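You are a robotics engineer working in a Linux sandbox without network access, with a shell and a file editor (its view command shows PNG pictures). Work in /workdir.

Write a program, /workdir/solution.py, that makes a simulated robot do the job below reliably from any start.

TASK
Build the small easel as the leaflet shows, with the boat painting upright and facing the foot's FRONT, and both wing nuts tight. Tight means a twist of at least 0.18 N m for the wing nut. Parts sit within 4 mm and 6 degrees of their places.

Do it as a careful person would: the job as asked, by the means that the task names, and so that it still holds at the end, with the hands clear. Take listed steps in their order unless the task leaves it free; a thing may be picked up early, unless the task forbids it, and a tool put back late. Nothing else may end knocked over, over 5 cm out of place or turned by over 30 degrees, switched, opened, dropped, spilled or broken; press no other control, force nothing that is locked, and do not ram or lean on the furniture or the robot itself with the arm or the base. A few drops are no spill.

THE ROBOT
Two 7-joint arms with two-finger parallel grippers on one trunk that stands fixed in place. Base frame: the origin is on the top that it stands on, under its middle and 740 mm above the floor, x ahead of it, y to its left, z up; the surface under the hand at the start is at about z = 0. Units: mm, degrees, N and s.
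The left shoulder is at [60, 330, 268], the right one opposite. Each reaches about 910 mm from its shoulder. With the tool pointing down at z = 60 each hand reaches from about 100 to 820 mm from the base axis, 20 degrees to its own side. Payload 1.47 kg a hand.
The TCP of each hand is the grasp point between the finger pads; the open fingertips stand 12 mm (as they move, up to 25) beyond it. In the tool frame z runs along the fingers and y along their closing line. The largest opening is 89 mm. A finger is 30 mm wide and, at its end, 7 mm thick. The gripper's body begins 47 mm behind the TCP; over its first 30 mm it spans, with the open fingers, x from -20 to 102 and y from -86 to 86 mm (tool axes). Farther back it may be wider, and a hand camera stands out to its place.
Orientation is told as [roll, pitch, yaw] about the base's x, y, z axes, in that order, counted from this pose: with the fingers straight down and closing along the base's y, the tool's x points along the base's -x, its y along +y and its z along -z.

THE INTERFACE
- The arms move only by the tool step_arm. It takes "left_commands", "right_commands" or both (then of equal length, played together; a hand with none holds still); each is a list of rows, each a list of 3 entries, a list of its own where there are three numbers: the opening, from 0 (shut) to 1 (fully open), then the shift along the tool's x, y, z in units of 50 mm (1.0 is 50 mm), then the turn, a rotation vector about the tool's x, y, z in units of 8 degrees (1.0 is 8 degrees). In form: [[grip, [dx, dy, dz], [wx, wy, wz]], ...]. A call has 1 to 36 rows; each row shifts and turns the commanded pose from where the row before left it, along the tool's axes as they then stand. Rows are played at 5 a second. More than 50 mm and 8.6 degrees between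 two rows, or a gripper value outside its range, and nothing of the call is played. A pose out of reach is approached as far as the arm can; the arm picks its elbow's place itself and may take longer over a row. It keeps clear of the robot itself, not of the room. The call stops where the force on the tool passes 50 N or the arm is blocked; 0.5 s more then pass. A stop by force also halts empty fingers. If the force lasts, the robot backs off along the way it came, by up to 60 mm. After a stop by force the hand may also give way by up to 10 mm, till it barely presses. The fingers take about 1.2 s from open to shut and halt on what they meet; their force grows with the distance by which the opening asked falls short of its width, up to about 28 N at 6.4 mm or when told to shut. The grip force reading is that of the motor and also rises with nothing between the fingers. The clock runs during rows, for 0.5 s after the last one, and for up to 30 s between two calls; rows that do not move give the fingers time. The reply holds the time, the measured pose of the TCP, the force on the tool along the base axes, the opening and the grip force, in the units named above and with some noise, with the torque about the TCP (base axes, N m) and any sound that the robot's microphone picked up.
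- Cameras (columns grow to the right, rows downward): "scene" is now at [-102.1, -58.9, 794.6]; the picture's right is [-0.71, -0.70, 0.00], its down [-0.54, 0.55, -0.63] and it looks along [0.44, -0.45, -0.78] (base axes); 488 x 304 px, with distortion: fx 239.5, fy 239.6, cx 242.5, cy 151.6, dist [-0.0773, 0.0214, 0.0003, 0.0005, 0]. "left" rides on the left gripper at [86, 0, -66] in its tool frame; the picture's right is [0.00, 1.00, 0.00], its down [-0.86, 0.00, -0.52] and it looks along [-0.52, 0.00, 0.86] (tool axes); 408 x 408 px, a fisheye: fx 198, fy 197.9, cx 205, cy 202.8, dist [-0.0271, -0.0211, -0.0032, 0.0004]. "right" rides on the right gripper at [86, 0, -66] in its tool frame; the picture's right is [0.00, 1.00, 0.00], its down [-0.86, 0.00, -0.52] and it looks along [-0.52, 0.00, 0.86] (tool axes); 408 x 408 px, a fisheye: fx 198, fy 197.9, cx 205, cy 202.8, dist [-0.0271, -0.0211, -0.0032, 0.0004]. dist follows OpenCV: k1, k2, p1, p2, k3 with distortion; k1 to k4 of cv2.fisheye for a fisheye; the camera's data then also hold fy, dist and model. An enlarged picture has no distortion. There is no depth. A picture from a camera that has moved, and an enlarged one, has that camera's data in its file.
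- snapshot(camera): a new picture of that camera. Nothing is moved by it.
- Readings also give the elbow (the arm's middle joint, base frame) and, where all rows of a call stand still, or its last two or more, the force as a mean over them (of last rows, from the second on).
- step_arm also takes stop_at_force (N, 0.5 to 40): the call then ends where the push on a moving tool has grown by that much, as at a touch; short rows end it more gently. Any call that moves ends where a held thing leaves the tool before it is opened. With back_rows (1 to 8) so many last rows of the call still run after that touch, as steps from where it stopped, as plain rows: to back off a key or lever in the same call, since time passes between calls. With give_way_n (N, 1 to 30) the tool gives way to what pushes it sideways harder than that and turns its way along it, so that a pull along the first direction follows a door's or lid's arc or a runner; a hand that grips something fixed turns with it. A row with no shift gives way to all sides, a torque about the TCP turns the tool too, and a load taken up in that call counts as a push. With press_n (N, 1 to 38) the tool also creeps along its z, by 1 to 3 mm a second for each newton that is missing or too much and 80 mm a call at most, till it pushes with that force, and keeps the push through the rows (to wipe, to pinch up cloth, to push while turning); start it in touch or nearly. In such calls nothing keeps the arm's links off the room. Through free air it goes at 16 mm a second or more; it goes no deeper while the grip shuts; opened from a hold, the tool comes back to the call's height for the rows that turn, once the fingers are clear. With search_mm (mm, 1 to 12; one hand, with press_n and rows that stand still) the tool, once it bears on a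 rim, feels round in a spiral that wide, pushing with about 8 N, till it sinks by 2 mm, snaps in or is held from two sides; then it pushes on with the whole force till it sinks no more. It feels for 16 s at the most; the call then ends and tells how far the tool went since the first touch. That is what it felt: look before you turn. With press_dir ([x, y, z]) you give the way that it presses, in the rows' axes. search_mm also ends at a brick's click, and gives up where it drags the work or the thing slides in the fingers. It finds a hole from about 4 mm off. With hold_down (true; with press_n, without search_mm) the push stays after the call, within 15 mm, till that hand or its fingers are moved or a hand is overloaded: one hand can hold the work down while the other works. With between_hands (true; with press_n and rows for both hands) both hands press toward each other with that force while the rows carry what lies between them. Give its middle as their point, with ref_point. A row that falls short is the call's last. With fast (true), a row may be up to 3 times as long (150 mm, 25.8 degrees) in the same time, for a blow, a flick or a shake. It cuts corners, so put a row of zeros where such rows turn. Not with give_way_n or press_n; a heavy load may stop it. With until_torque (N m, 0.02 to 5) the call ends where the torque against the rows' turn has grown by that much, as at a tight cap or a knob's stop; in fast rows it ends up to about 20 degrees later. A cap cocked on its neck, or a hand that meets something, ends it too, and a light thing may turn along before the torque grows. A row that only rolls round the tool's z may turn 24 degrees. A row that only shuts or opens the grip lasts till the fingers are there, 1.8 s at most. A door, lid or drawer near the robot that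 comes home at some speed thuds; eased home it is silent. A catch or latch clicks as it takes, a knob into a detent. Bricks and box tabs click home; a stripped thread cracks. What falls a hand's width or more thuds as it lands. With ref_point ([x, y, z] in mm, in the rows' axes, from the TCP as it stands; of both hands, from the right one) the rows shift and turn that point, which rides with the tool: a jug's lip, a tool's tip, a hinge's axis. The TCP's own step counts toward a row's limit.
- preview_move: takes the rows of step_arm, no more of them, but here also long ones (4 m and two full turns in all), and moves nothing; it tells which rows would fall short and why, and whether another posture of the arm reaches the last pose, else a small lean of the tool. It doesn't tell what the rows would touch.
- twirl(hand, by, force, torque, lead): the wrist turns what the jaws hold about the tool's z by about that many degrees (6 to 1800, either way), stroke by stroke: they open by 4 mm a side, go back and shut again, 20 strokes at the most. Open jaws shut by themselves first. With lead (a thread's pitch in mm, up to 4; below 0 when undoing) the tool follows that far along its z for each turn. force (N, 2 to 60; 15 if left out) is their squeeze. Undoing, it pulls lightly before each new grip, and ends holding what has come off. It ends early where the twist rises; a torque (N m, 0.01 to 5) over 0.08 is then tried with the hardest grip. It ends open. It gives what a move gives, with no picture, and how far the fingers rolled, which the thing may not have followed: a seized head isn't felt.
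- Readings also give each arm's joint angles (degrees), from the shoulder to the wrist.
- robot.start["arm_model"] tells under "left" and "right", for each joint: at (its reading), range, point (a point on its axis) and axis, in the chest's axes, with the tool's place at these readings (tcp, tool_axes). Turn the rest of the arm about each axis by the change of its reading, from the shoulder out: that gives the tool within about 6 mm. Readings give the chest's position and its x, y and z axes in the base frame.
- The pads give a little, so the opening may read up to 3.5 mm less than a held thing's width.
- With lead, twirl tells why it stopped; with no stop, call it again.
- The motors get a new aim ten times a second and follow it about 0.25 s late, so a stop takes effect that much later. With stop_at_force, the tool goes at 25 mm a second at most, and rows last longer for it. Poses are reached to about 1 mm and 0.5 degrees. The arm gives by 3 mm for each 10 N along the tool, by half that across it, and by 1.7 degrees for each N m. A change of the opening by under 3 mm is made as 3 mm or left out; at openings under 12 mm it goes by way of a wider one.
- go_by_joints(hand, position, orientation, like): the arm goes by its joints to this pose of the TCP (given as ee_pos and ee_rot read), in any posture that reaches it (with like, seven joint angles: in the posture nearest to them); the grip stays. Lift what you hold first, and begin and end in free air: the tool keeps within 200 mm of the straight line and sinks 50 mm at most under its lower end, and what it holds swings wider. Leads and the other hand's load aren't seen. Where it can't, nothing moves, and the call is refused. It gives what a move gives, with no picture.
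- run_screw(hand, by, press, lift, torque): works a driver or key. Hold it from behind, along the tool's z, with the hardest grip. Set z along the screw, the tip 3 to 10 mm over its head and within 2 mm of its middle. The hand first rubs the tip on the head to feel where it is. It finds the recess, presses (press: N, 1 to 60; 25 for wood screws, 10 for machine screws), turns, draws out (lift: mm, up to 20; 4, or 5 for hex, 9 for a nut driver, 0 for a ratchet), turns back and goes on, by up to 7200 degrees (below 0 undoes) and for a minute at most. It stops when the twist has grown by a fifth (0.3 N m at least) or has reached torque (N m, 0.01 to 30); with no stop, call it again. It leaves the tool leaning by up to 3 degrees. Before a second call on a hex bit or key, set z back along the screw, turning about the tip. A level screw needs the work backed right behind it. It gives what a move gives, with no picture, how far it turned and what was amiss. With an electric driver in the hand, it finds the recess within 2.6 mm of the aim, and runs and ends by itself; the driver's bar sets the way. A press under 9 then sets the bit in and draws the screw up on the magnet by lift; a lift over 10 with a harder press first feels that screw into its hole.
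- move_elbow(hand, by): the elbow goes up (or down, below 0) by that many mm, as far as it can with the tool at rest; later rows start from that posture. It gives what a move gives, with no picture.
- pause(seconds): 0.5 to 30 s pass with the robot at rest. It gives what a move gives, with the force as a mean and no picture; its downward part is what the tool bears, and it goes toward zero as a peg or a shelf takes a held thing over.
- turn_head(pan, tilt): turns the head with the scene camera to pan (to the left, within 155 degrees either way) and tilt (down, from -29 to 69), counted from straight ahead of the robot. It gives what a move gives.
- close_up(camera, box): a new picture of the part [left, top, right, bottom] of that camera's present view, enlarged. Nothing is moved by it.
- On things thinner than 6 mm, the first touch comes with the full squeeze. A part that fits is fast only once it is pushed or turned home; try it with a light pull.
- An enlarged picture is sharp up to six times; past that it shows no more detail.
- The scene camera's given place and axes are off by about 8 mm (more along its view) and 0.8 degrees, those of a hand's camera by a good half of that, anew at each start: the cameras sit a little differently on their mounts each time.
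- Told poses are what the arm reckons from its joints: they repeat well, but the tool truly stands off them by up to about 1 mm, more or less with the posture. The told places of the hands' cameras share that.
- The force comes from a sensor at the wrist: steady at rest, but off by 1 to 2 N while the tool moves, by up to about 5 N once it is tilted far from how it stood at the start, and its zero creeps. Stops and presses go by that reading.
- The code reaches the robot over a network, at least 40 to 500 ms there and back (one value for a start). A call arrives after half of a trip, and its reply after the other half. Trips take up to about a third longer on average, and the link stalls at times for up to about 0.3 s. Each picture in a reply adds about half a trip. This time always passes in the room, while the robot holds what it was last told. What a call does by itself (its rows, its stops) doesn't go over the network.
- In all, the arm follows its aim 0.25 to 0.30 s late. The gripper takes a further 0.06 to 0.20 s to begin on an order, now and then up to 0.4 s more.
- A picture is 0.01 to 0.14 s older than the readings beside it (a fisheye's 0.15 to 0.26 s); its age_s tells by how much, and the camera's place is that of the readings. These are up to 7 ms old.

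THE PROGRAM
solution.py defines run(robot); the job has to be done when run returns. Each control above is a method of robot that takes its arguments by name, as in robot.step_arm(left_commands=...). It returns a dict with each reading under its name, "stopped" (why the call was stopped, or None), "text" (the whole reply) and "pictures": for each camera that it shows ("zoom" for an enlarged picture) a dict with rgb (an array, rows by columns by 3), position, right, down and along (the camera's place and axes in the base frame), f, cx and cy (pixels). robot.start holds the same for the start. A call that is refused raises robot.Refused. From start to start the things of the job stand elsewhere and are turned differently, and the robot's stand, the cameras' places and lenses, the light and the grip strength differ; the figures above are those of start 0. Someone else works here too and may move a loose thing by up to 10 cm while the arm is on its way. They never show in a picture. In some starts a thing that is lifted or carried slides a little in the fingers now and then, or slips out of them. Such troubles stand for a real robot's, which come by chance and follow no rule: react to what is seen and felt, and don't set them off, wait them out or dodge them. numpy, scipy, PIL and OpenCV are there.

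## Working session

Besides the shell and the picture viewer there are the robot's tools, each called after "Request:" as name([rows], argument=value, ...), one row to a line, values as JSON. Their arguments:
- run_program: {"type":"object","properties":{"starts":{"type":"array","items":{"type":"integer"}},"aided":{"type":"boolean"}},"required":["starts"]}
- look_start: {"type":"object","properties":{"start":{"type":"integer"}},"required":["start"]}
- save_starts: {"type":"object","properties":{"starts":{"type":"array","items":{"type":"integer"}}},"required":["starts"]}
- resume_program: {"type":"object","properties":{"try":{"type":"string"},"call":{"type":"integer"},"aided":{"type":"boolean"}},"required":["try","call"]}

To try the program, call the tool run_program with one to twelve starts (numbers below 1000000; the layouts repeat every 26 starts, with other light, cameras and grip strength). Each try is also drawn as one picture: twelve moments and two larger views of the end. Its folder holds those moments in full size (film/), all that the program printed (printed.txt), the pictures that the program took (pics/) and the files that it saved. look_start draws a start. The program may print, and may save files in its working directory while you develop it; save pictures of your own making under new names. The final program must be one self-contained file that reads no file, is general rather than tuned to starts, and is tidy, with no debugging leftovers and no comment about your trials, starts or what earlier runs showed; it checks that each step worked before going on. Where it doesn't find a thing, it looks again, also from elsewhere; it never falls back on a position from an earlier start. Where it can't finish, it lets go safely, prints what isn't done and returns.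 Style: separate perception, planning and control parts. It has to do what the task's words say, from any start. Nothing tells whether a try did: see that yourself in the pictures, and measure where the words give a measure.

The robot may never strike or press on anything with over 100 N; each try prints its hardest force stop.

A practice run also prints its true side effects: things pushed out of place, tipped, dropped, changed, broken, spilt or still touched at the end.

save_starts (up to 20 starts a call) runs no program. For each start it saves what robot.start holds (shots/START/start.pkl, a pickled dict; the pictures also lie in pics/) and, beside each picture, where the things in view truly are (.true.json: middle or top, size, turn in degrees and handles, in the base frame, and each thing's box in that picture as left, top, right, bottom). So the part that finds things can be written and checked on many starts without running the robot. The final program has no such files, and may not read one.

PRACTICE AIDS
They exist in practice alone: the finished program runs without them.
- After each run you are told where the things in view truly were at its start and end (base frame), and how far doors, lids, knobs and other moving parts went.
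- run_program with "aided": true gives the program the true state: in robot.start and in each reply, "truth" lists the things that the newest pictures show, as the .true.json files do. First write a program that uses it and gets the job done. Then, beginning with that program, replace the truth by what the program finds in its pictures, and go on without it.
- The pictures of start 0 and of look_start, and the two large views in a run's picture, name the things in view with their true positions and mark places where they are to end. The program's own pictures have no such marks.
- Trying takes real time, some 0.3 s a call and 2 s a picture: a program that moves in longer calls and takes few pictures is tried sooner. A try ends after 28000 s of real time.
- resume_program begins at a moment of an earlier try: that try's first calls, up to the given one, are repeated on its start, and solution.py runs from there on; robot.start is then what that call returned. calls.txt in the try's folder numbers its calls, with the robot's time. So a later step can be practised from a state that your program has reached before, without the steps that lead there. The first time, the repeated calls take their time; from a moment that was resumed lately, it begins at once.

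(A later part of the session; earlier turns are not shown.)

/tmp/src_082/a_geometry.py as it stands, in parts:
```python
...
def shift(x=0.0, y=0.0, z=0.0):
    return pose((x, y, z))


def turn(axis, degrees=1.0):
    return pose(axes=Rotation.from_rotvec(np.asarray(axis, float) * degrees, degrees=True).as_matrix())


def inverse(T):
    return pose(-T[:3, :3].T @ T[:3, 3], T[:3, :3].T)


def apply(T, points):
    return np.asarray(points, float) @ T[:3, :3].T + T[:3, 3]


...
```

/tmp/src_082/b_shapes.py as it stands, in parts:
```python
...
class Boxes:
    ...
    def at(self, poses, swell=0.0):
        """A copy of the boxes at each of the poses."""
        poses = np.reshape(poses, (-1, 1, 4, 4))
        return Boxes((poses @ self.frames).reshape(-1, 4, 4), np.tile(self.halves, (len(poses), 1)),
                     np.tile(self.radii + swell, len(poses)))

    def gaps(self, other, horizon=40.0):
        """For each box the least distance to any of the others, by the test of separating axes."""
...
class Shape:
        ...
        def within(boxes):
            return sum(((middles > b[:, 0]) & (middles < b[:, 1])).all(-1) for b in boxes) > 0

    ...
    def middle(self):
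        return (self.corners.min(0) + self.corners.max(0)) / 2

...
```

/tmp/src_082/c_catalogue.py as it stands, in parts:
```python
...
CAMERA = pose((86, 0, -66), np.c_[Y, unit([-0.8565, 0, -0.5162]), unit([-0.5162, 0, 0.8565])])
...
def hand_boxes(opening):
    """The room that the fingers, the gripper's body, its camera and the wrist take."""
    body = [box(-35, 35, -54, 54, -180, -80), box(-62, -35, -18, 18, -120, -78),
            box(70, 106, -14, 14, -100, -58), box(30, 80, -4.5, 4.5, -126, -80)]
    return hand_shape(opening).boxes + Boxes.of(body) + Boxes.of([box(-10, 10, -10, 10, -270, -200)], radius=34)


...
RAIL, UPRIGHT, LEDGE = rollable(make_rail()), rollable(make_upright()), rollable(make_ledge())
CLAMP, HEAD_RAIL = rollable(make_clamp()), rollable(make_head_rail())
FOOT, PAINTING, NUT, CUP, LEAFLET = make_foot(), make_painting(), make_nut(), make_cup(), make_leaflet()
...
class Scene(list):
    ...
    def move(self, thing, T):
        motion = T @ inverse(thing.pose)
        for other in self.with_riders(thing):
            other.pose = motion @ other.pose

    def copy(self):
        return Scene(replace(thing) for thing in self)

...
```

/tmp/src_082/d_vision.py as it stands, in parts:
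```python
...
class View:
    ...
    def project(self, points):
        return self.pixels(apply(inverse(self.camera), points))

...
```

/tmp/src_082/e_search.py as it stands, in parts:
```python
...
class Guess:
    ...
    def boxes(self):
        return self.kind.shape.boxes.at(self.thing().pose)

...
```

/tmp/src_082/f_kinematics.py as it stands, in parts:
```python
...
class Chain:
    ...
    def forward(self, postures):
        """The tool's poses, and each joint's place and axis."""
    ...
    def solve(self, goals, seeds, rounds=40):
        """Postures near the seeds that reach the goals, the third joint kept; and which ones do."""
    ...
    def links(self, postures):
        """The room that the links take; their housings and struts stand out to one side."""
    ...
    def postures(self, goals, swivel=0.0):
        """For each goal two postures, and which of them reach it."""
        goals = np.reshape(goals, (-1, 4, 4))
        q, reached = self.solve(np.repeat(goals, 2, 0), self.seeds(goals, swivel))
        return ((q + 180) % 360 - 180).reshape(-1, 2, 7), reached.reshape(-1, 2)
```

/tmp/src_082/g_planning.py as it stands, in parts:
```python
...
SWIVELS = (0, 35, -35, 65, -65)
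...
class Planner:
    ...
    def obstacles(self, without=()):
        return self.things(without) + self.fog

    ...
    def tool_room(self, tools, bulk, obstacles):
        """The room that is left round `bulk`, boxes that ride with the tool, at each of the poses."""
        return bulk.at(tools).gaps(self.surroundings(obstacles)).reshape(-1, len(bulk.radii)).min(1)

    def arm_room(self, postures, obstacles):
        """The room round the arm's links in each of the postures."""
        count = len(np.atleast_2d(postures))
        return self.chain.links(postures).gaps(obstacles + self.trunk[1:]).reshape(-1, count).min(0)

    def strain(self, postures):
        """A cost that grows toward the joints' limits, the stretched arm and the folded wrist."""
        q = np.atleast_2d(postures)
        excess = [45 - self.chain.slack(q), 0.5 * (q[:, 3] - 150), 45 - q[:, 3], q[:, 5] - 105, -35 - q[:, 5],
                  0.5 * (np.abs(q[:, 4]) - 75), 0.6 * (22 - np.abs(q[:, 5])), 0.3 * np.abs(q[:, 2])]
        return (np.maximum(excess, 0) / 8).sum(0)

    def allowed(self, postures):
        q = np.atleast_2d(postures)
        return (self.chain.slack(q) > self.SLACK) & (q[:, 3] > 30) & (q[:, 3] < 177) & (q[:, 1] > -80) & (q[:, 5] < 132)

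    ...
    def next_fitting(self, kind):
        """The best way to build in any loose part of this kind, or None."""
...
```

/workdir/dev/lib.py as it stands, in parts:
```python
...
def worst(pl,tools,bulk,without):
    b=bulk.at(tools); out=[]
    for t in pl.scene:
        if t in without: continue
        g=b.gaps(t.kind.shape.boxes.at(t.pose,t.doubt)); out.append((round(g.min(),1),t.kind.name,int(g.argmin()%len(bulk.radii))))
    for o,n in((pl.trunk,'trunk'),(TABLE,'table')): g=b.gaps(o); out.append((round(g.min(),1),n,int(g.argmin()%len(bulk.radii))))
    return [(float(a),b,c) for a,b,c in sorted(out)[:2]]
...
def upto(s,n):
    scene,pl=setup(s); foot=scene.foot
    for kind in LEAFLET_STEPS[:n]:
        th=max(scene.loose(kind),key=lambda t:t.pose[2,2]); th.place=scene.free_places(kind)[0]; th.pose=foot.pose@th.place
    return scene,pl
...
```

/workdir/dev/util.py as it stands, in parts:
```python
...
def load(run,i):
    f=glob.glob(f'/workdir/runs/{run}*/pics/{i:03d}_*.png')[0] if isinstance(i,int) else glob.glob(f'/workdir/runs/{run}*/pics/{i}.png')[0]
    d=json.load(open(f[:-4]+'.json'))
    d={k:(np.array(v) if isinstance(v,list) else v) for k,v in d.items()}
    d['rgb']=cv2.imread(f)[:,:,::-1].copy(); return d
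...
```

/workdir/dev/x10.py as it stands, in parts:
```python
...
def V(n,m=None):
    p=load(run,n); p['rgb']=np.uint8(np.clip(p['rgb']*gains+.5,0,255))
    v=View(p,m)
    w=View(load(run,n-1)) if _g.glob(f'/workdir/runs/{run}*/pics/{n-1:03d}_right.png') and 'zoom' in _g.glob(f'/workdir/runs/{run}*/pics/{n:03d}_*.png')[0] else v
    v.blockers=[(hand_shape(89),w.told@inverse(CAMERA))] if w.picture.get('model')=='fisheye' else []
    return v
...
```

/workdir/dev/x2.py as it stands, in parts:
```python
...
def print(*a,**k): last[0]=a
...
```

```bash
cd /workdir/dev; cat > x11.py <<'E'
__name__='x'
exec(open('x10.py').read())
mount,T=pickle.load(open('/tmp/m285.pkl','rb'))
A=shift(512.7,-193.5,-.6)@turn(Z,130.7); B=shift(526.7,-210.3,-.6)@turn(Z,130.9)
ims=[]
for n in (366,373,391,395):
    v=V(n,mount); im=cv2.resize(v.rgb[...,::-1],None,fx=2,fy=2,interpolation=cv2.INTER_CUBIC) if v.rgb.shape[0]<600 else v.rgb[...,::-1].copy()
    k=im.shape[0]/v.rgb.shape[0]
    for F,c in ((A,(0,0,255)),(B,(0,255,0))):
        pts=np.vstack([apply(F,FOOT.shape.edges[::2,:3])]+[apply(F@p,UPRIGHT.shape.edges[::2,:3]) for p in UPRIGHT.places])
        px=v.project(pts); ok=v.within(px)
        for p in px[ok]: cv2.circle(im,tuple(((p+.5)*k-.5).round().astype(int).tolist()),0,c,-1)
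    ims.append(cv2.resize(im,(816,816)))
    print(n,(v.told@inverse(CAMERA)).round(2))
cv2.imwrite('o.png',np.vstack([np.hstack(ims[:2]),np.hstack(ims[2:])]))
E
python x11.py; cat ../runs/082_start285/pics/366_right.json
```

```text
{"position": [580.3, -42.8, 102.2], "right": [0.6536, -0.7569, 0.0037], "down": [-0.055, -0.0427, 0.9975], "along": [-0.7549, -0.6521, -0.0695], "f": 198.0, "cx": 205.0, "cy": 202.8, "fy": 197.9, "dist": [-0.0271, -0.0211, -0.0032, 0.0004], "model": "fisheye", "age_s": 0.209}Traceback (most recent call last):
  File "/workdir/dev/x11.py", line 2, in <module>
    exec(open('x10.py').read())
    ~~~~^^^^^^^^^^^^^^^^^^^^^^^
  File "<string>", line 1, in <module>
  File "<string>", line 2, in <module>
  File "/workdir/dev/src/g_planning.py", line 79, in <module>
    @dataclass
     ^^^^^^^^^
    return wrap(cls)
    return _process_class(cls, init, repr, eq, order, unsafe_hash,
                          frozen, match_args, kw_only, slots,
                          weakref_slot)
    and _is_type(type, cls, dataclasses, dataclasses.KW_ONLY,
        ~~~~~~~~^^^^^^^^^^^^^^^^^^^^^^^^^^^^^^^^^^^^^^^^^^^^^
                 _is_kw_only))):
                 ^^^^^^^^^^^^
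    ns = sys.modules.get(cls.__module__).__dict__
         ^^^^^^^^^^^^^^^^^^^^^^^^^^^^^^^^^^^^^^^^
AttributeError: 'NoneType' object has no attribute '__dict__'. Did you mean: '__dir__'?
```

View /workdir/dev/o.png

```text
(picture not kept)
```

```bash
cd /workdir/dev; sed -i "1d" x11.py; sed -i "s/exec(open('x10.py').read())/exec(open('x10.py').read().split('if __name__')[0])/" x11.py; python x11.py
```

```text
366 [[   0.44    0.65   -0.62  501.94]
 [   0.37   -0.76   -0.54 -110.3 ]
 [  -0.82    0.     -0.57  134.68]
 [   0.      0.      0.      1.  ]]
373 [[  -0.91   -0.42    0.    740.98]
 [  -0.42    0.91   -0.   -463.47]
 [  -0.     -0.     -1.     78.66]
 [   0.      0.      0.      1.  ]]
391 [[  -0.65    0.76   -0.    578.06]
 [   0.76    0.65   -0.   -114.  ]
 [  -0.     -0.     -1.    299.24]
 [   0.      0.      0.      1.  ]]
395 [[  -0.65    0.76   -0.    449.8 ]
 [   0.76    0.65   -0.   -224.43]
 [  -0.     -0.     -1.    299.08]
 [   0.      0.      0.      1.  ]]
```

View /workdir/dev/o.png

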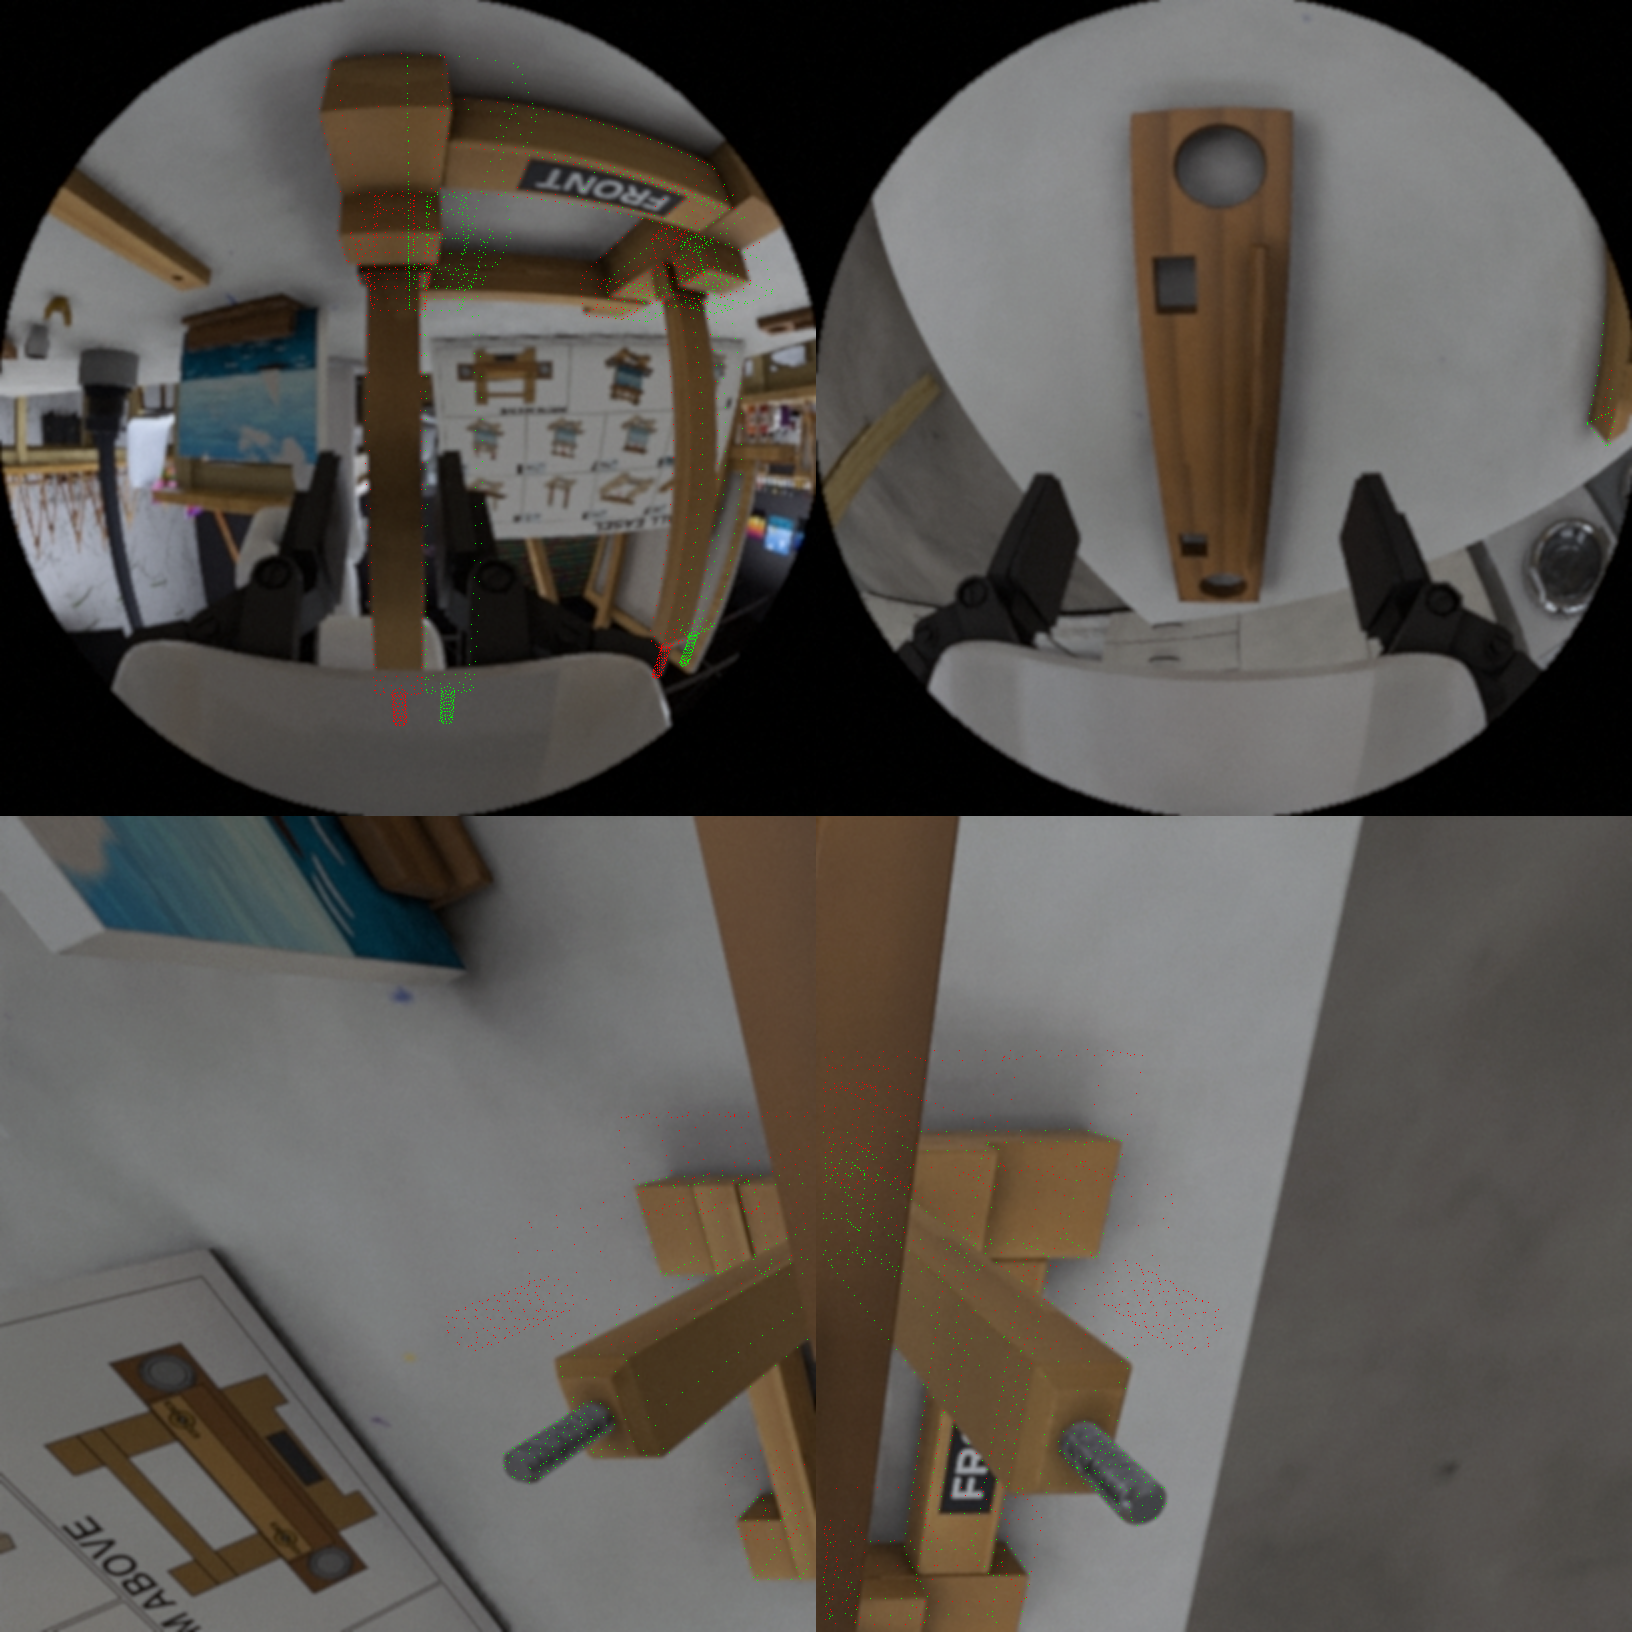

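```bash
cd /workdir/dev; cat src/f_kinematics.py; sed -n 1,60p src/c_catalogue.py | head -5; grep -n "def hand_boxes" -B3 -A28 src/*.py | cut -c1-170; grep -n "def hand_shape" -A28 src/*.py | cut -c1-170; ls /workdir/shots | tr '\n' ' '
```

```text
# ======================================================================================
# Planning, part 1: the arm's kinematics
# ======================================================================================

class Chain:
    """Forward and inverse kinematics of one arm, for many postures at once."""

    def __init__(self, readings, hand):
        model = readings['arm_model'][hand]
        chest = pose(readings['chest position'], np.array(readings['chest axes']).T)
        self.reference = np.array(model['at'], float)
        self.limits = np.array(model['range'], float)
        self.points = apply(chest, model['point'])
        self.axes = unit(np.array(model['axis']) @ chest[:3, :3].T)
        tool_axes = Rotation.from_matrix(np.array(model['tool_axes']).T).as_matrix()
        self.tool = chest @ pose(model['tcp'], tool_axes)
        self.skew = np.array([np.cross(np.eye(3), axis) for axis in self.axes])
        self.shoulder = self.points[1]
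        self.side = np.sign(self.axes[0, 2])

    def forward(self, postures):
        """The tool's poses, and each joint's place and axis."""
        angles = np.radians(np.atleast_2d(postures) - self.reference)
        count = len(angles)
        R, t = np.tile(np.eye(3), (count, 1, 1)), np.zeros((count, 3))
        places, axes = np.empty((2, count, 7, 3))
        for k, (point, skew) in enumerate(zip(self.points, self.skew)):
            places[:, k], axes[:, k] = R @ point + t, R @ self.axes[k]
            a = angles[:, k, None, None]
            R = R @ (np.eye(3) + np.sin(a) * skew + (1 - np.cos(a)) * (skew @ skew))
            t = places[:, k] - R @ point
        tools = np.tile(np.eye(4), (count, 1, 1))
        tools[:, :3, :3], tools[:, :3, 3] = R @ self.tool[:3, :3], R @ self.tool[:3, 3] + t
        return tools, places, axes

    def solve(self, goals, seeds, rounds=40):
        """Postures near the seeds that reach the goals, the third joint kept; and which ones do."""
        q = np.atleast_2d(seeds).astype(float)
        goals = np.broadcast_to(goals, (len(q), 4, 4))
        error = np.zeros((len(q), 6))
        busy = np.arange(len(q))
        for _ in range(rounds):
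            tools, places, axes = self.forward(q[busy])
            twist = Rotation.from_matrix(goals[busy, :3, :3] @ tools[:, :3, :3].transpose(0, 2, 1)).as_rotvec()
            error[busy] = np.c_[(goals[busy, :3, 3] - tools[:, :3, 3]) / 300, twist]
            J = np.concatenate([np.cross(axes, tools[:, None, :3, 3] - places) / 300, axes], 2)
            J[:, 2] = 0
            size = np.linalg.norm(error[busy], axis=1)
            damping = (1e-4 + 0.05 * size ** 2)[:, None, None] * np.eye(6)
            step = J @ np.linalg.solve(J.transpose(0, 2, 1) @ J + damping, error[busy, :, None])
            q[busy] += np.degrees(np.clip(step[..., 0], -0.5, 0.5))
            busy = busy[size > 1e-4]
            if not len(busy):
                break
        return q, np.linalg.norm(error, axis=1) < 1e-3

    def links(self, postures):
        """The room that the links take; their housings and struts stand out to one side."""
        _, places, axes = self.forward(postures)
        shoulder, elbow, wrist = places[:, 1], places[:, 3], places[:, 5]
        upper, fore = (axes[:, k] * np.sign(np.sum(axes[:, k] * way, 1))[:, None]
                       for k, way in ((2, elbow - shoulder), (4, wrist - elbow)))
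        inward = axes * self.side
        waist, knee, strut = shoulder + 135 * upper, wrist - 245 * fore, -68 * inward[:, 3]
        links = [(shoulder, shoulder + 75 * inward[:, 1]), (waist, waist - 60 * inward[:, 1]),
                 (waist, shoulder + 250 * upper),
                 (elbow, elbow + strut), (elbow + strut, knee + strut), (knee + strut, knee), (knee, wrist),
                 (wrist - 110 * fore, wrist - 42 * inward[:, 5])]
        radii = np.repeat([48, 48, 48, 62, 54, 48, 48, 48], len(places))
        return capsules(*(np.concatenate(ends) for ends in zip(*links)), radii)

    def roll(self, posture):
        """The last joint's angle, counted so that it rises as the tool turns about its z."""
        tools, _, axes = self.forward(posture)
        return posture[6] * np.sign(axes[0, 6] @ tools[0, :3, 2])

    def slack(self, postures):
        """How far each posture is from the nearest joint limit, the elbow's aside."""
        return np.delete(np.minimum(postures - self.limits[:, 0], self.limits[:, 1] - postures), 3, -1).min(-1)

    def seeds(self, goals, swivel=0.0):
        """Rough elbow-up postures for the goals, with the wrist bent either way."""
        goals = np.reshape(goals, (-1, 4, 4))
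        wrists = goals[:, :3, 3] - 247 * goals[:, :3, 2] - self.shoulder
        side = self.side
        q = np.tile([0.0, 10, swivel, 100, 0, 60, 0], (len(goals), 1))
        q[:, 0] = side * np.degrees(np.arctan2(wrists[:, 1], wrists[:, 0])) - swivel
        span = np.clip(np.linalg.norm(wrists, axis=1), 150, 635)
        q[:, 3] = 157 - 2 * np.degrees(np.arcsin(span / 650)) + 46
        q[:, 1] = 100 - np.degrees(np.arcsin(np.clip(wrists[:, 2] / span, -1, 1))) - 0.55 * q[:, 3]
        _, _, axes = self.forward(q)
        forearm, hinge, aim = side * axes[:, 4], axes[:, 5], goals[:, :3, 2]
        q[:, 4] = side * np.degrees(np.arctan2(np.sum(aim * hinge, 1), np.sum(aim * np.cross(hinge, forearm), 1)))
        q[:, 5] = np.degrees(np.arccos(np.clip(np.sum(aim * forearm, 1), -1, 1)))
        other = q.copy()
        other[:, 4] -= 180 * np.where(q[:, 4] > 0, 1, -1)
        other[:, 5] *= -1
        q = np.stack([q, other], 1).reshape(-1, 7)
        left = self.forward(q)[0][:, :3, :3].transpose(0, 2, 1) @ np.repeat(goals[:, :3, :3], 2, 0)
        q[:, 6] = side * np.degrees(np.arctan2(left[:, 1, 0], left[:, 0, 0]))
        return q

    def postures(self, goals, swivel=0.0):
        """For each goal two postures, and which of them reach it."""
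        goals = np.reshape(goals, (-1, 4, 4))
        q, reached = self.solve(np.repeat(goals, 2, 0), self.seeds(goals, swivel))
        return ((q + 180) % 360 - 180).reshape(-1, 2, 7), reached.reshape(-1, 2)


# ======================================================================================
# The catalogue. A part's frame is that of the built easel: x right, y back, z up.
# ======================================================================================
src/c_catalogue.py-26-
src/c_catalogue.py-27-
src/c_catalogue.py-28-@functools.lru_cache(maxsize=None)
src/c_catalogue.py:29:def hand_boxes(opening):
src/c_catalogue.py-30-    """The room that the fingers, the gripper's body, its camera and the wrist take."""
src/c_catalogue.py-31-    body = [box(-35, 35, -54, 54, -180, -80), box(-62, -35, -18, 18, -120, -78),
src/c_catalogue.py-32-            box(70, 106, -14, 14, -100, -58), box(30, 80, -4.5, 4.5, -126, -80)]
src/c_catalogue.py-33-    return hand_shape(opening).boxes + Boxes.of(body) + Boxes.of([box(-10, 10, -10, 10, -270, -200)], radius=34)
src/c_catalogue.py-34-
src/c_catalogue.py-35-
src/c_catalogue.py-36-@dataclass
src/c_catalogue.py-37-class Grasp:
src/c_catalogue.py-38-    """The tool's pose in the part's frame, the part's width between the pads, and how poor a hold it is."""
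src/c_catalogue.py-39-
src/c_catalogue.py-40-    tool: np.ndarray
src/c_catalogue.py-41-    width: float
src/c_catalogue.py-42-    cost: float
src/c_catalogue.py-43-    closes: bool = True
src/c_catalogue.py-44-
src/c_catalogue.py-45-
src/c_catalogue.py-46-def pinches(points, across, width, leans, depths, cost=0.0, asides=(0,)):
src/c_catalogue.py-47-    """Grasps that close along `across` on each point, the better ones first in each list.
src/c_catalogue.py-48-
src/c_catalogue.py-49-    The tool points down, but for its lean about the closing line, which raises the camera.
src/c_catalogue.py-50-    The fingertips end a depth beyond the point, and their middle lies aside of it.
src/c_catalogue.py-51-    """
src/c_catalogue.py-52-    grasps = []
src/c_catalogue.py-53-    for (a, point), (b, lean), (c, depth), (d, aside), side in itertools.product(
src/c_catalogue.py-54-            *map(enumerate, (points, leans, depths, asides)), (1, -1)):
src/c_catalogue.py-55-        closing = side * unit(across)
src/c_catalogue.py-56-        down = -Z if abs(closing[2]) < 0.5 else Y
src/c_catalogue.py-57-        tool = pose(point, np.c_[np.cross(closing, down), closing, down]) @ turn(Y, lean)
src/c_catalogue.py:17:def hand_shape(opening):
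src/c_catalogue.py-18-    tip, pad = fingertip_depth(opening), opening / 2
src/c_catalogue.py-19-    hand = Shape()
src/c_catalogue.py-20-    for side in (1, -1):
src/c_catalogue.py-21-        hand.add_solid(box_corners(box(-16, 16, side * pad, side * (pad + 7), tip - 48, tip)))
src/c_catalogue.py-22-        hand.add_solid(box_corners(box(-16, 16, side * pad, side * (pad + 13), tip - 48, tip - 12)))
src/c_catalogue.py-23-        hand.add_solid(box_corners(box(-16, 16, side * (pad + 4), side * (pad + 19), tip - 54, tip - 36)))
src/c_catalogue.py-24-        hand.add_solid(box_corners(box(-8, 8, side * (pad + 10), side * (56 + 0.35 * opening), -85, tip - 45)))
src/c_catalogue.py-25-    return hand.add_solid(box_corners(box(-26, 26, -54, 54, -80, -44)))
src/c_catalogue.py-26-
src/c_catalogue.py-27-
src/c_catalogue.py-28-@functools.lru_cache(maxsize=None)
src/c_catalogue.py-29-def hand_boxes(opening):
src/c_catalogue.py-30-    """The room that the fingers, the gripper's body, its camera and the wrist take."""
src/c_catalogue.py-31-    body = [box(-35, 35, -54, 54, -180, -80), box(-62, -35, -18, 18, -120, -78),
src/c_catalogue.py-32-            box(70, 106, -14, 14, -100, -58), box(30, 80, -4.5, 4.5, -126, -80)]
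src/c_catalogue.py-33-    return hand_shape(opening).boxes + Boxes.of(body) + Boxes.of([box(-10, 10, -10, 10, -270, -200)], radius=34)
src/c_catalogue.py-34-
src/c_catalogue.py-35-
src/c_catalogue.py-36-@dataclass
src/c_catalogue.py-37-class Grasp:
src/c_catalogue.py-38-    """The tool's pose in the part's frame, the part's width between the pads, and how poor a hold it is."""
src/c_catalogue.py-39-
src/c_catalogue.py-40-    tool: np.ndarray
src/c_catalogue.py-41-    width: float
src/c_catalogue.py-42-    cost: float
src/c_catalogue.py-43-    closes: bool = True
src/c_catalogue.py-44-
src/c_catalogue.py-45-
0 1 10 11 12 13 14 15 16 17 18 19 2 20 21 22 23 24 25 3 4 5 6 7 8 9 
```

```bash
cd /workdir/dev; sed -n 330,590p src/g_planning.py; cat layouts.py | head -40
```

```text
    def wariness(self, tool):
        """A cost for tool poses that have led to trouble before."""
        return sum(cost for T, cost in self.shunned if max(apart(tool, T)) < 6)

    def headroom(self, thing):
        """How far the thing can be lifted straight up."""
        rises = np.arange(0, LIFT + 10, 5)
        room = thing.kind.shape.boxes.at([raised(thing.pose, rise) for rise in rises]).gaps(self.things([thing])[1:])
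        room = room.reshape(len(rises), -1).min(1)
        blocked = room < min(room[0], 0) - 1
        return rises[blocked.argmax()] - 10 if blocked.any() else LIFT

    def picks(self, thing, grasps, obstacles):
        """The grasps by which the thing can be taken, the better ones first, each with what `picking` tells."""
        for grasp in sorted(grasps, key=lambda grasp: grasp.cost):
            tool = thing.pose @ grasp.tool
            pick = self._once(self.picking, tool, obstacles, grasp.width)
            if pick:
                yield grasp, pick[0], pick[1], pick[2] + self.wariness(tool)

    def placings(self, kind, grasp, targets, obstacles):
        """The targets at which a thing can be let go from this grasp, each with what `placing` tells."""
        for target in targets:
            tool = letting_go(kind, grasp, target)
            place = self._once(self.placing, tool, obstacles, grasp.width, kind, target)
            if place:
                yield target, place[0], place[1] + self.wariness(tool)

    def transfer(self, thing, targets, grasps):
        """The best way to bring the thing to one of the target poses, or None."""
        obstacles, headroom = self.obstacles([thing]), self.headroom(thing)
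        best = None
        for grasp, opening, hover, taking in self.picks(thing, grasps, obstacles) if headroom > 0 else ():
            if best and grasp.cost >= best.cost - 0.3:
                break
            if not best or grasp.cost + taking < best.cost:
                for target, entry, leaving in self.placings(thing.kind, grasp, targets, obstacles):
                    cost = grasp.cost + taking + leaving + np.abs(hover - entry).max() / 300
                    if not best or cost < best.cost:
                        best = Transfer(thing, target, grasp, opening, hover, entry, cost)
        return best and replace(best, cost=best.cost + self.AWKWARD * (headroom < LIFT))

    def targets(self, kind):
        turns = [turn(Z, angle) for angle in range(0, 360, 20)] if kind is NUT else kind.twins
        return [self.scene.foot.pose @ place @ T for place in self.scene.free_places(kind) for T in turns]

    def fitting(self, thing):
        """The best way to build the thing in from where it lies, or None."""
        return self.transfer(thing, self.targets(thing.kind), thing.kind.grasps)

    def passable(self, transfer):
        """Whether there is a way for the arm between the transfer's ends, with the thing in hand."""
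        thing, grasp = transfer.thing, transfer.grasp
        bulk = hand_boxes(grasp.width) + thing.kind.shape.boxes.at(inverse(grasp.tool))
        return self.way(transfer.hover, transfer.entry, bulk, self.obstacles([thing])) is not None

    def next_fitting(self, kind):
        """The best way to build in any loose part of this kind, or None."""
        for _ in range(6):
            transfers = filter(None, map(self.fitting, self.scene.loose(kind)))
            best = min(transfers, key=lambda transfer: transfer.cost, default=None)
            if best is None or self.passable(best):
                return best
            self.shunned.append((best.target @ best.grasp.tool, 3))
        return None

    def rehearse(self):
        """Go through the remaining steps in thought; returns an outlook for each part, in their order."""
        outlooks = {}
        scene = self.scene.copy()
        for kind in itertools.takewhile(lambda kind: scene.loose(kind), scene.steps_left()):
            planner = self.among(scene)
            transfer = planner.next_fitting(kind)
            nearest = min(scene.loose(kind), key=lambda thing: np.linalg.norm(thing.middle - self.chain.shoulder))
            double = transfer.thing if transfer else nearest
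            outlooks[self.scene[scene.index(double)]] = Outlook(planner, double, transfer.cost if transfer else np.inf)
            place = nearest_place(scene, kind, transfer.target if transfer else double.pose)
            built = Thing(kind, scene.foot.pose @ place, 0.5, place)
            scene = Scene(built if thing is double else replace(thing) for thing in scene)
        return outlooks

    def free_spots(self, thing, reserved, rest):
        """Poses in which the thing would lie clear of the others and of the finished easel, the handiest first."""
        kind, shoulder = thing.kind, self.chain.shoulder
        grid = np.array(list(itertools.product(np.arange(100, 800, 25.0), np.arange(-900, 400, 25.0))))
        reach = np.linalg.norm(grid - shoulder[:2], axis=1)
        lying = np.array([kind.resting(0, 0, yaw, rest) for yaw in range(0, 360 // kind.likeness(rest), 20)])
        spots = np.array([shift(*place) @ lying for place in grid[(reach > 240) & (reach < 700)]]).reshape(-1, 4, 4)
        bounds = np.c_[kind.shape.corners.min(0), kind.shape.corners.max(0)]
        corners = box_corners(bounds) @ spots[:, :3, :3].transpose(0, 2, 1) + spots[:, None, :3, 3]
        spots = spots[self.beyond(corners).max(1) < 0]
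        easel = sum((part.shape.boxes.at(self.scene.foot.pose @ part.places, 15) for part in (LEDGE, UPRIGHT)),
                    self.trunk)
        room = Boxes.of([bounds]).at(spots).gaps(self.obstacles([thing])[1:] + easel + reserved, 50)
        middles = spots[:, :3, :3] @ kind.shape.middle + spots[:, :3, 3]
        effort = (np.linalg.norm(middles - thing.middle, axis=1) / 4 - 3 * room
                  + np.abs(np.linalg.norm(middles - shoulder, axis=1) - 540) / 3)
        order = np.argsort(effort)
        spots = spots[order[room[order] > 12]]
        return [*spots[:12], *spots[12::max(len(spots) // 60, 1)]]

    def carrying(self, thing, outlook, cost, reserved=Boxes.of([])):
        """A way to carry the thing to where building it in costs less than `cost`, or None.

        A cup or a wing nut that lies upside down can only be turned a part of the way at first.
        """
        kind, later = thing.kind, outlook.planner
        picks = self.picks(thing, kind.grasps + kind.carries, self.obstacles([thing]))
        grasps = [pick[0] for pick in itertools.islice(picks, 30)]
        targets, obstacles = later.targets(kind), later.obstacles([outlook.double])
        if not any(grasp.cost + effort < cost for grasp in kind.grasps
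                   for _, _, effort in later.placings(kind, grasp, targets, obstacles)):
            return None
        rest = kind.next_rest(thing.pose) if kind in (NUT, CUP) else 0
        best, least = None, np.inf
        for spot in self.free_spots(thing, reserved, rest) if grasps else ():
            onward = 0 if rest else outlook.cost_from(spot)
            if onward >= min(cost, least):
                continue
            transfer = self.transfer(thing, [spot @ twin for twin in kind.twins], grasps)
            if transfer and onward + transfer.cost / 2 < least and self.passable(transfer):
                best, least = transfer, onward + transfer.cost / 2 - 0.7
                if least < 2.3:
                    break
        return best

    def laying_down(self, thing, grasp):
        """The posture over a free spot for the thing in hand, and its pose there; or None."""
        spots = [spot @ twin for spot in self.free_spots(thing, Boxes.of([]), 0) for twin in thing.kind.twins]
        ways = itertools.islice(self.placings(thing.kind, grasp, spots, self.obstacles([thing])), 10)
        return next(((entry, target) for target, entry, _ in sorted(ways, key=lambda way: way[2])), None)

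    def beside_left_hand(self):
        """A planner that keeps clear of the left hand in all its rolls."""
        planner = self.among(self.scene)
        planner.fog, planner.shunned = hand_boxes(70).at(CLUTCHES), self.shunned
        return planner

    def handing_over(self, thing):
        """How to bring a long part that lies the wrong way up to where the left hand can take its end; or None."""
        poses = [clutch @ inverse(end.tool) for clutch in CLUTCHES for end in thing.kind.ends]
        targets = [T for T in poses if T[2, :3] @ thing.pose[2, :3] > 0.7]
        return self.beside_left_hand().transfer(thing, targets, thing.kind.rolled) if targets else None

    def taking_back(self, thing, tool):
        """The grasp on a part in the left hand that is nearest to this pose of the tool, or None."""
        planner = self.beside_left_hand()
        picks = planner.picks(thing, thing.kind.grasps + thing.kind.carries, planner.obstacles([thing]))
        grasps = [pick[0] for pick in picks]
        return min(grasps, key=lambda grasp: grasp.cost + apart(tool, thing.pose @ grasp.tool)[1] / 12, default=None)

    def pulls(self, thing, lengths, bends):
        """The ways to pull the thing over the table toward the robot, straight or in a bow of so many degrees a mm."""
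        group = self.scene.with_riders(thing)
        obstacles = self.obstacles(group)
        parts = self.things([other for other in self.scene if other in group or other.kind not in LEAFLET_STEPS])[1:]
        inward = unit((self.chain.shoulder - thing.middle) * [1, 1, 0])
        picks = self.picks(thing, thing.kind.pulls, self.obstacles([thing]))
        for grasp, opening, hover, effort in itertools.islice(picks, 8):
            tool = thing.pose @ grasp.tool
            bulk = sum((other.kind.shape.boxes.at(inverse(tool) @ other.pose) for other in group), hand_boxes(opening))
            room = min(self.tool_room(tool, bulk, obstacles[1:])[0] - 0.5, 8)
            ahead = inward if grasp.closes else unit(-tool[:3, 2] * [1, 1, 0])
            slants, share = ((0, 35, -35, 65, -65), 1) if grasp.closes else ((0, 14, -14), 0.45)
            for slant, curl in itertools.product(slants, share * np.array(bends)):
                for length in lengths:
                    step = apply(turn(Z, slant + curl * length / 2), ahead) * length
                    moved = pose(thing.middle + step) @ turn(Z, curl * length) @ pose(-thing.middle)
                    way = line(tool, moved @ tool, 15)
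                    if unit(step) @ inward < 0.3 or self.tool_room(way, bulk, obstacles[1:]).min() < room:
                        break
                    crowding = thing.kind.shape.boxes.at(moved @ thing.pose).gaps(parts).min() < self.FINGER_ROOM
                    if not crowding and self.can_follow(way, hover, obstacles) is not None:
                        cost = grasp.cost + effort + length / 60 + 0.7 * bool(slant) + 0.7 * bool(curl)
                        yield Transfer(thing, moved @ thing.pose, grasp, opening, hover, None, cost)

    def pulling(self, thing, outlook):
        """The best pull after which a far part can be built in, or at least be lifted; or None."""
        obstacles = self.obstacles([thing])
        best, least = None, outlook.cost - 3
        for pull in sorted(self.pulls(thing, range(30, 220, 30), (0, 0.4, -0.4)), key=lambda pull: pull.cost):
            if pull.cost / 2 > least - 0.5:
                break
            picks = self.picks(replace(thing, pose=pull.target), thing.kind.grasps + thing.kind.carries, obstacles)
            lifting = min((grasp.cost + effort for grasp, _, _, effort in itertools.islice(picks, 4)), default=np.inf)
            cost = min(outlook.cost_from(pull.target), self.AWKWARD + lifting) + pull.cost / 2
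            if cost < least:
                best, least = pull, cost
        return best

    def pulling_easel(self, outlook):
        """A short pull on the easel's foot that brings a part's place within reach, or None."""
        pulls = list(self.pulls(self.scene.foot, [42], (0, 0.3, -0.3, 0.58, -0.58)))
        costs = [outlook.cost_from(pull.target, outlook.planner.scene.foot) + pull.cost / 4 for pull in pulls]
        return pulls[np.argmin(costs)] if min(costs, default=np.inf) < outlook.cost else None

    def room_needed(self, thing, outlooks):
        """The room that has to be free for the fingers round a part or, if it lies far off, for pulling it nearer."""
        alone = Scene(other for other in self.scene if other is thing or other not in outlooks)
        pull = self.among(alone).pulling(thing, outlooks[thing])
        if pull is None:
            return thing.kind.shape.boxes.at(thing.pose, self.FINGER_ROOM)
        moving = hand_boxes(pull.opening).at(pull.grasp.tool) + thing.kind.shape.boxes
        way = moving.at(line(thing.pose, pull.target, 20), 10)
        return way + thing.kind.shape.boxes.at(pull.target, self.FINGER_ROOM)

    def detour(self, thing, outlooks):
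        """The next move that helps a part which could hardly be built in from where it lies, or None."""
        outlook = outlooks[thing]
        transfer = (self.handing_over(thing) or self.carrying(thing, outlook, outlook.cost - 3)
                    or self.pulling(thing, outlook))
        bearable = outlook.cost < np.inf and not thing.kind.pulls
        if transfer or bearable or outlook.planner.pulling(outlook.double, outlook):
            return transfer
        room = self.room_needed(thing, outlooks)
        in_the_way = [other for other in outlooks
                      if other is not thing and other.kind.shape.boxes.at(other.pose).gaps(room).min() < 0]
        clearings = (self.carrying(other, outlooks[other], 2 * self.AWKWARD, room) for other in in_the_way)
        return next(filter(None, clearings), None)

    def preparation(self):
        """The next move that has to come before the next step, for its sake or a later one's; or None."""
        outlooks = self.rehearse()
        hindered = (thing for thing, outlook in outlooks.items() if outlook.cost > self.AWKWARD)
        transfer = next(filter(None, (self.detour(thing, outlooks) for thing in hindered)), None)
        first = next(iter(outlooks.values()), None)
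        return transfer or (self.pulling_easel(first) if first and first.cost == np.inf else None)

    def regripping(self, nut):
        """How to take hold again of a nut on its stud, with the wrist free to turn it on; or None."""
        picks = self.picks(nut, NUT.grasps, self.obstacles([nut, *self.scene.built(UPRIGHT)]))
        transfers = [Transfer(nut, nut.pose, grasp, opening, hover, None, abs(self.chain.roll(hover) + 10))
                     for grasp, opening, hover, _ in picks]
        return min(transfers, key=lambda transfer: transfer.cost, default=None)

    def stations(self, target, distance, slants, bulk, bearings=range(0, 360, 30)):
        """Postures from which the hand's camera has the target in plain sight, the easiest first.

        A slant is the angle between the line of sight and the vertical; above 0 the tool leans further than the camera.
        """
        obstacles = self.obstacles()
        eyes = np.array([pose(target) @ turn(Z, way) @ pose(axes=TOOL_DOWN) @ turn(Y, 31 - slant)
                         @ pose(axes=CAMERA[:3, :3]) @ shift(z=-distance) for slant in slants for way in bearings])
        tools = eyes @ inverse(CAMERA)
        near = target + unit(eyes[:, :3, 3] - target) * 75
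        good = self.tool_room(tools, bulk, obstacles) > self.ROOM
        good &= capsules(eyes[:, :3, 3], near, 4).gaps(self.things()) > 0
        if not good.any():
            return np.zeros((0, 7))
        q, reached = self.chain.postures(tools[good])
        q = q[reached]
        if len(q):
            q = q[self.allowed(q) & (self.arm_room(q, obstacles) > 5)]
        return q[np.argsort(self.strain(q), kind='stable')]
import json,pickle,sys,glob
import numpy as np, cv2
def truth(s):
    th={}
    for c in ['scene','left','right']:
        for t in json.load(open(f'/workdir/shots/{s}/pics/000_{c}.true.json'))['things']:
            th[(t['name'],tuple(t['centre']))]=t
    return [th[k] for k in sorted(th)]
if __name__=='__main__':
  tiles=[]
  for s in range(26):
    im=np.full((390,330,3),255,np.uint8)
    P=lambda x,y:(int(130-y*0.22*1.0-20),int(300-x*0.22))
    P=lambda x,y:(int(90-y*0.25),int(300-x*0.25))
    cv2.putText(im,str(s),(5,20),0,0.6,(0,0,0),1)
    for y in(330,-330):
        cv2.circle(im,P(60,y),18,(0,0,0),1)
    for t in truth(s):
        c=np.array(t['centre'][:2]);a=np.radians(t['yaw']);sz=t['size']
        l,w=sz[0],sz[1]
        if t['tilt']==90: w=sz[2]
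        u=np.array([np.cos(a),np.sin(a)]);v=np.array([-u[1],u[0]])
        pts=np.array([P(*(c+i*l/2*u+j*w/2*v)) for i,j in[(1,1),(1,-1),(-1,-1),(-1,1)]])
        col={'easel foot':(0,0,255),'easel upright':(0,160,0),'easel ledge':(255,0,0),'head rail':(0,160,255),'canvas clamp':(255,0,255),'notched back rail':(160,160,0),'leaflet':(128,128,128)}.get(t['name'],(0,0,0))
        cv2.polylines(im,[pts],True,col,1,cv2.LINE_AA)
        if t['name'] in('easel foot','small boat painting','leaflet'): cv2.line(im,P(*c),P(*(c-v*w*.5-v*30)),col,1)
        if t['tilt'] not in (0,) and t['name']!='easel upright': cv2.circle(im,P(*c),2,(0,0,255),-1)
    tiles.append(im[60:330])
    cv2.putText(tiles[-1],str(s),(5,20),0,0.6,(0,0,0),1)
    print(s,[(t['name'][:12],t['tilt']) for t in truth(s) if t['tilt']!=0 and t['name']!='easel upright'],len(truth(s)), [t['size'] for t in truth(s) if t['name'] in('easel foot','small boat painting','easel ledge')],set(t['name'] for t in truth(s))-set(t['name'] for t in truth(0)))
  while len(tiles)%6: tiles.append(tiles[0]*0)
  cv2.imwrite('/workdir/dev/lay.png',np.vstack([np.hstack(tiles[i:i+6]) for i in range(0,len(tiles),6)]))
```

```bash
cd /workdir/dev; cat > x12.py <<'E'
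exec(open('x10.py').read().split('if __name__')[0])
mount,T=pickle.load(open('/tmp/m285.pkl','rb'))
A=shift(512.7,-193.5,-.6)@turn(Z,130.7)
scene,pl=upto(25,3)
foot=scene.foot; scene.move(foot,A)
for t in scene:
    if t.place is not None: t.doubt=.5
    if t.kind is CLAMP: t.pose=shift(151-t.middle[0],175-t.middle[1])@t.pose
    print(t.kind.name,t.middle.round())
t0=V(366).told@inverse(CAMERA); t1=V(373).told@inverse(CAMERA)
ob=pl.obstacles([])
bulk=hand_boxes(26)
tr=pl.next_fitting(LEDGE); print('ledge',tr.hover.round(),pl.chain.forward(tr.hover)[0][0].round(2))
def detail(q):
    L=pl.chain.links(q); out=[]
    for t in scene:
        g=L.gaps(t.kind.shape.boxes.at(t.pose)); out.append((round(float(g.min()),1),t.kind.name,int(g.argmin())))
    return sorted(out)[0]
for sw in SWIVELS:
    Q,ok=pl.chain.postures(t0,sw)
    for q in Q[0][ok[0]]:
        if not pl.allowed(q)[0]: continue
        print('start',sw,q.round(),pl.arm_room(q,ob).round(1),pl.tool_room(t0,bulk,ob).round(1),pl.strain(q))
        way=pl.way(q,tr.hover,bulk,ob)
        if way is None: print(' none'); continue
        dep,posts,arr=way
        print('  dep',(dep[:3,3]-t0[:3,3]).round(1),[p.round() for p in posts])
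        a=pl.chain.solve(dep,q)[0][0]
        for b in posts:
            print('   pieces',int(np.max(np.abs(b - a) / [35, 30, 35, 35, 60, 50, 100])) + 1)
            for qq in np.linspace(a,b,13):
                tt=pl.chain.forward(qq)[0][0]
                print('     ',tt[:3,3].round(),detail(qq),worst(pl,tt,bulk,[]))
            a=b
E
python x12.py
```

```text
canvas clamp [151. 175.  11.]
holder [ 257. -143.   14.]
dipper cup [ 101. -121.   16.]
dipper cup [148.  90.  16.]
foot [ 513. -194.   21.]
ledge [ 755. -455.   10.]
upright [ 562. -243.  124.]
upright [ 471. -137.  124.]
head rail [401. -17.   6.]
leaflet [ 382. -549.  107.]
back rail [ 471. -229.   16.]
painting [ 257. -143.   68.]
wing nut [253.  38.  10.]
wing nut [306. 116.  11.]
ledge [ -9.  70.   0.  32.   0.  78. -34.] [[   0.91    0.42    0.    770.41]
 [   0.42   -0.91   -0.   -447.82]
 [   0.      0.     -1.     78.44]
 [   0.      0.      0.      1.  ]]
```

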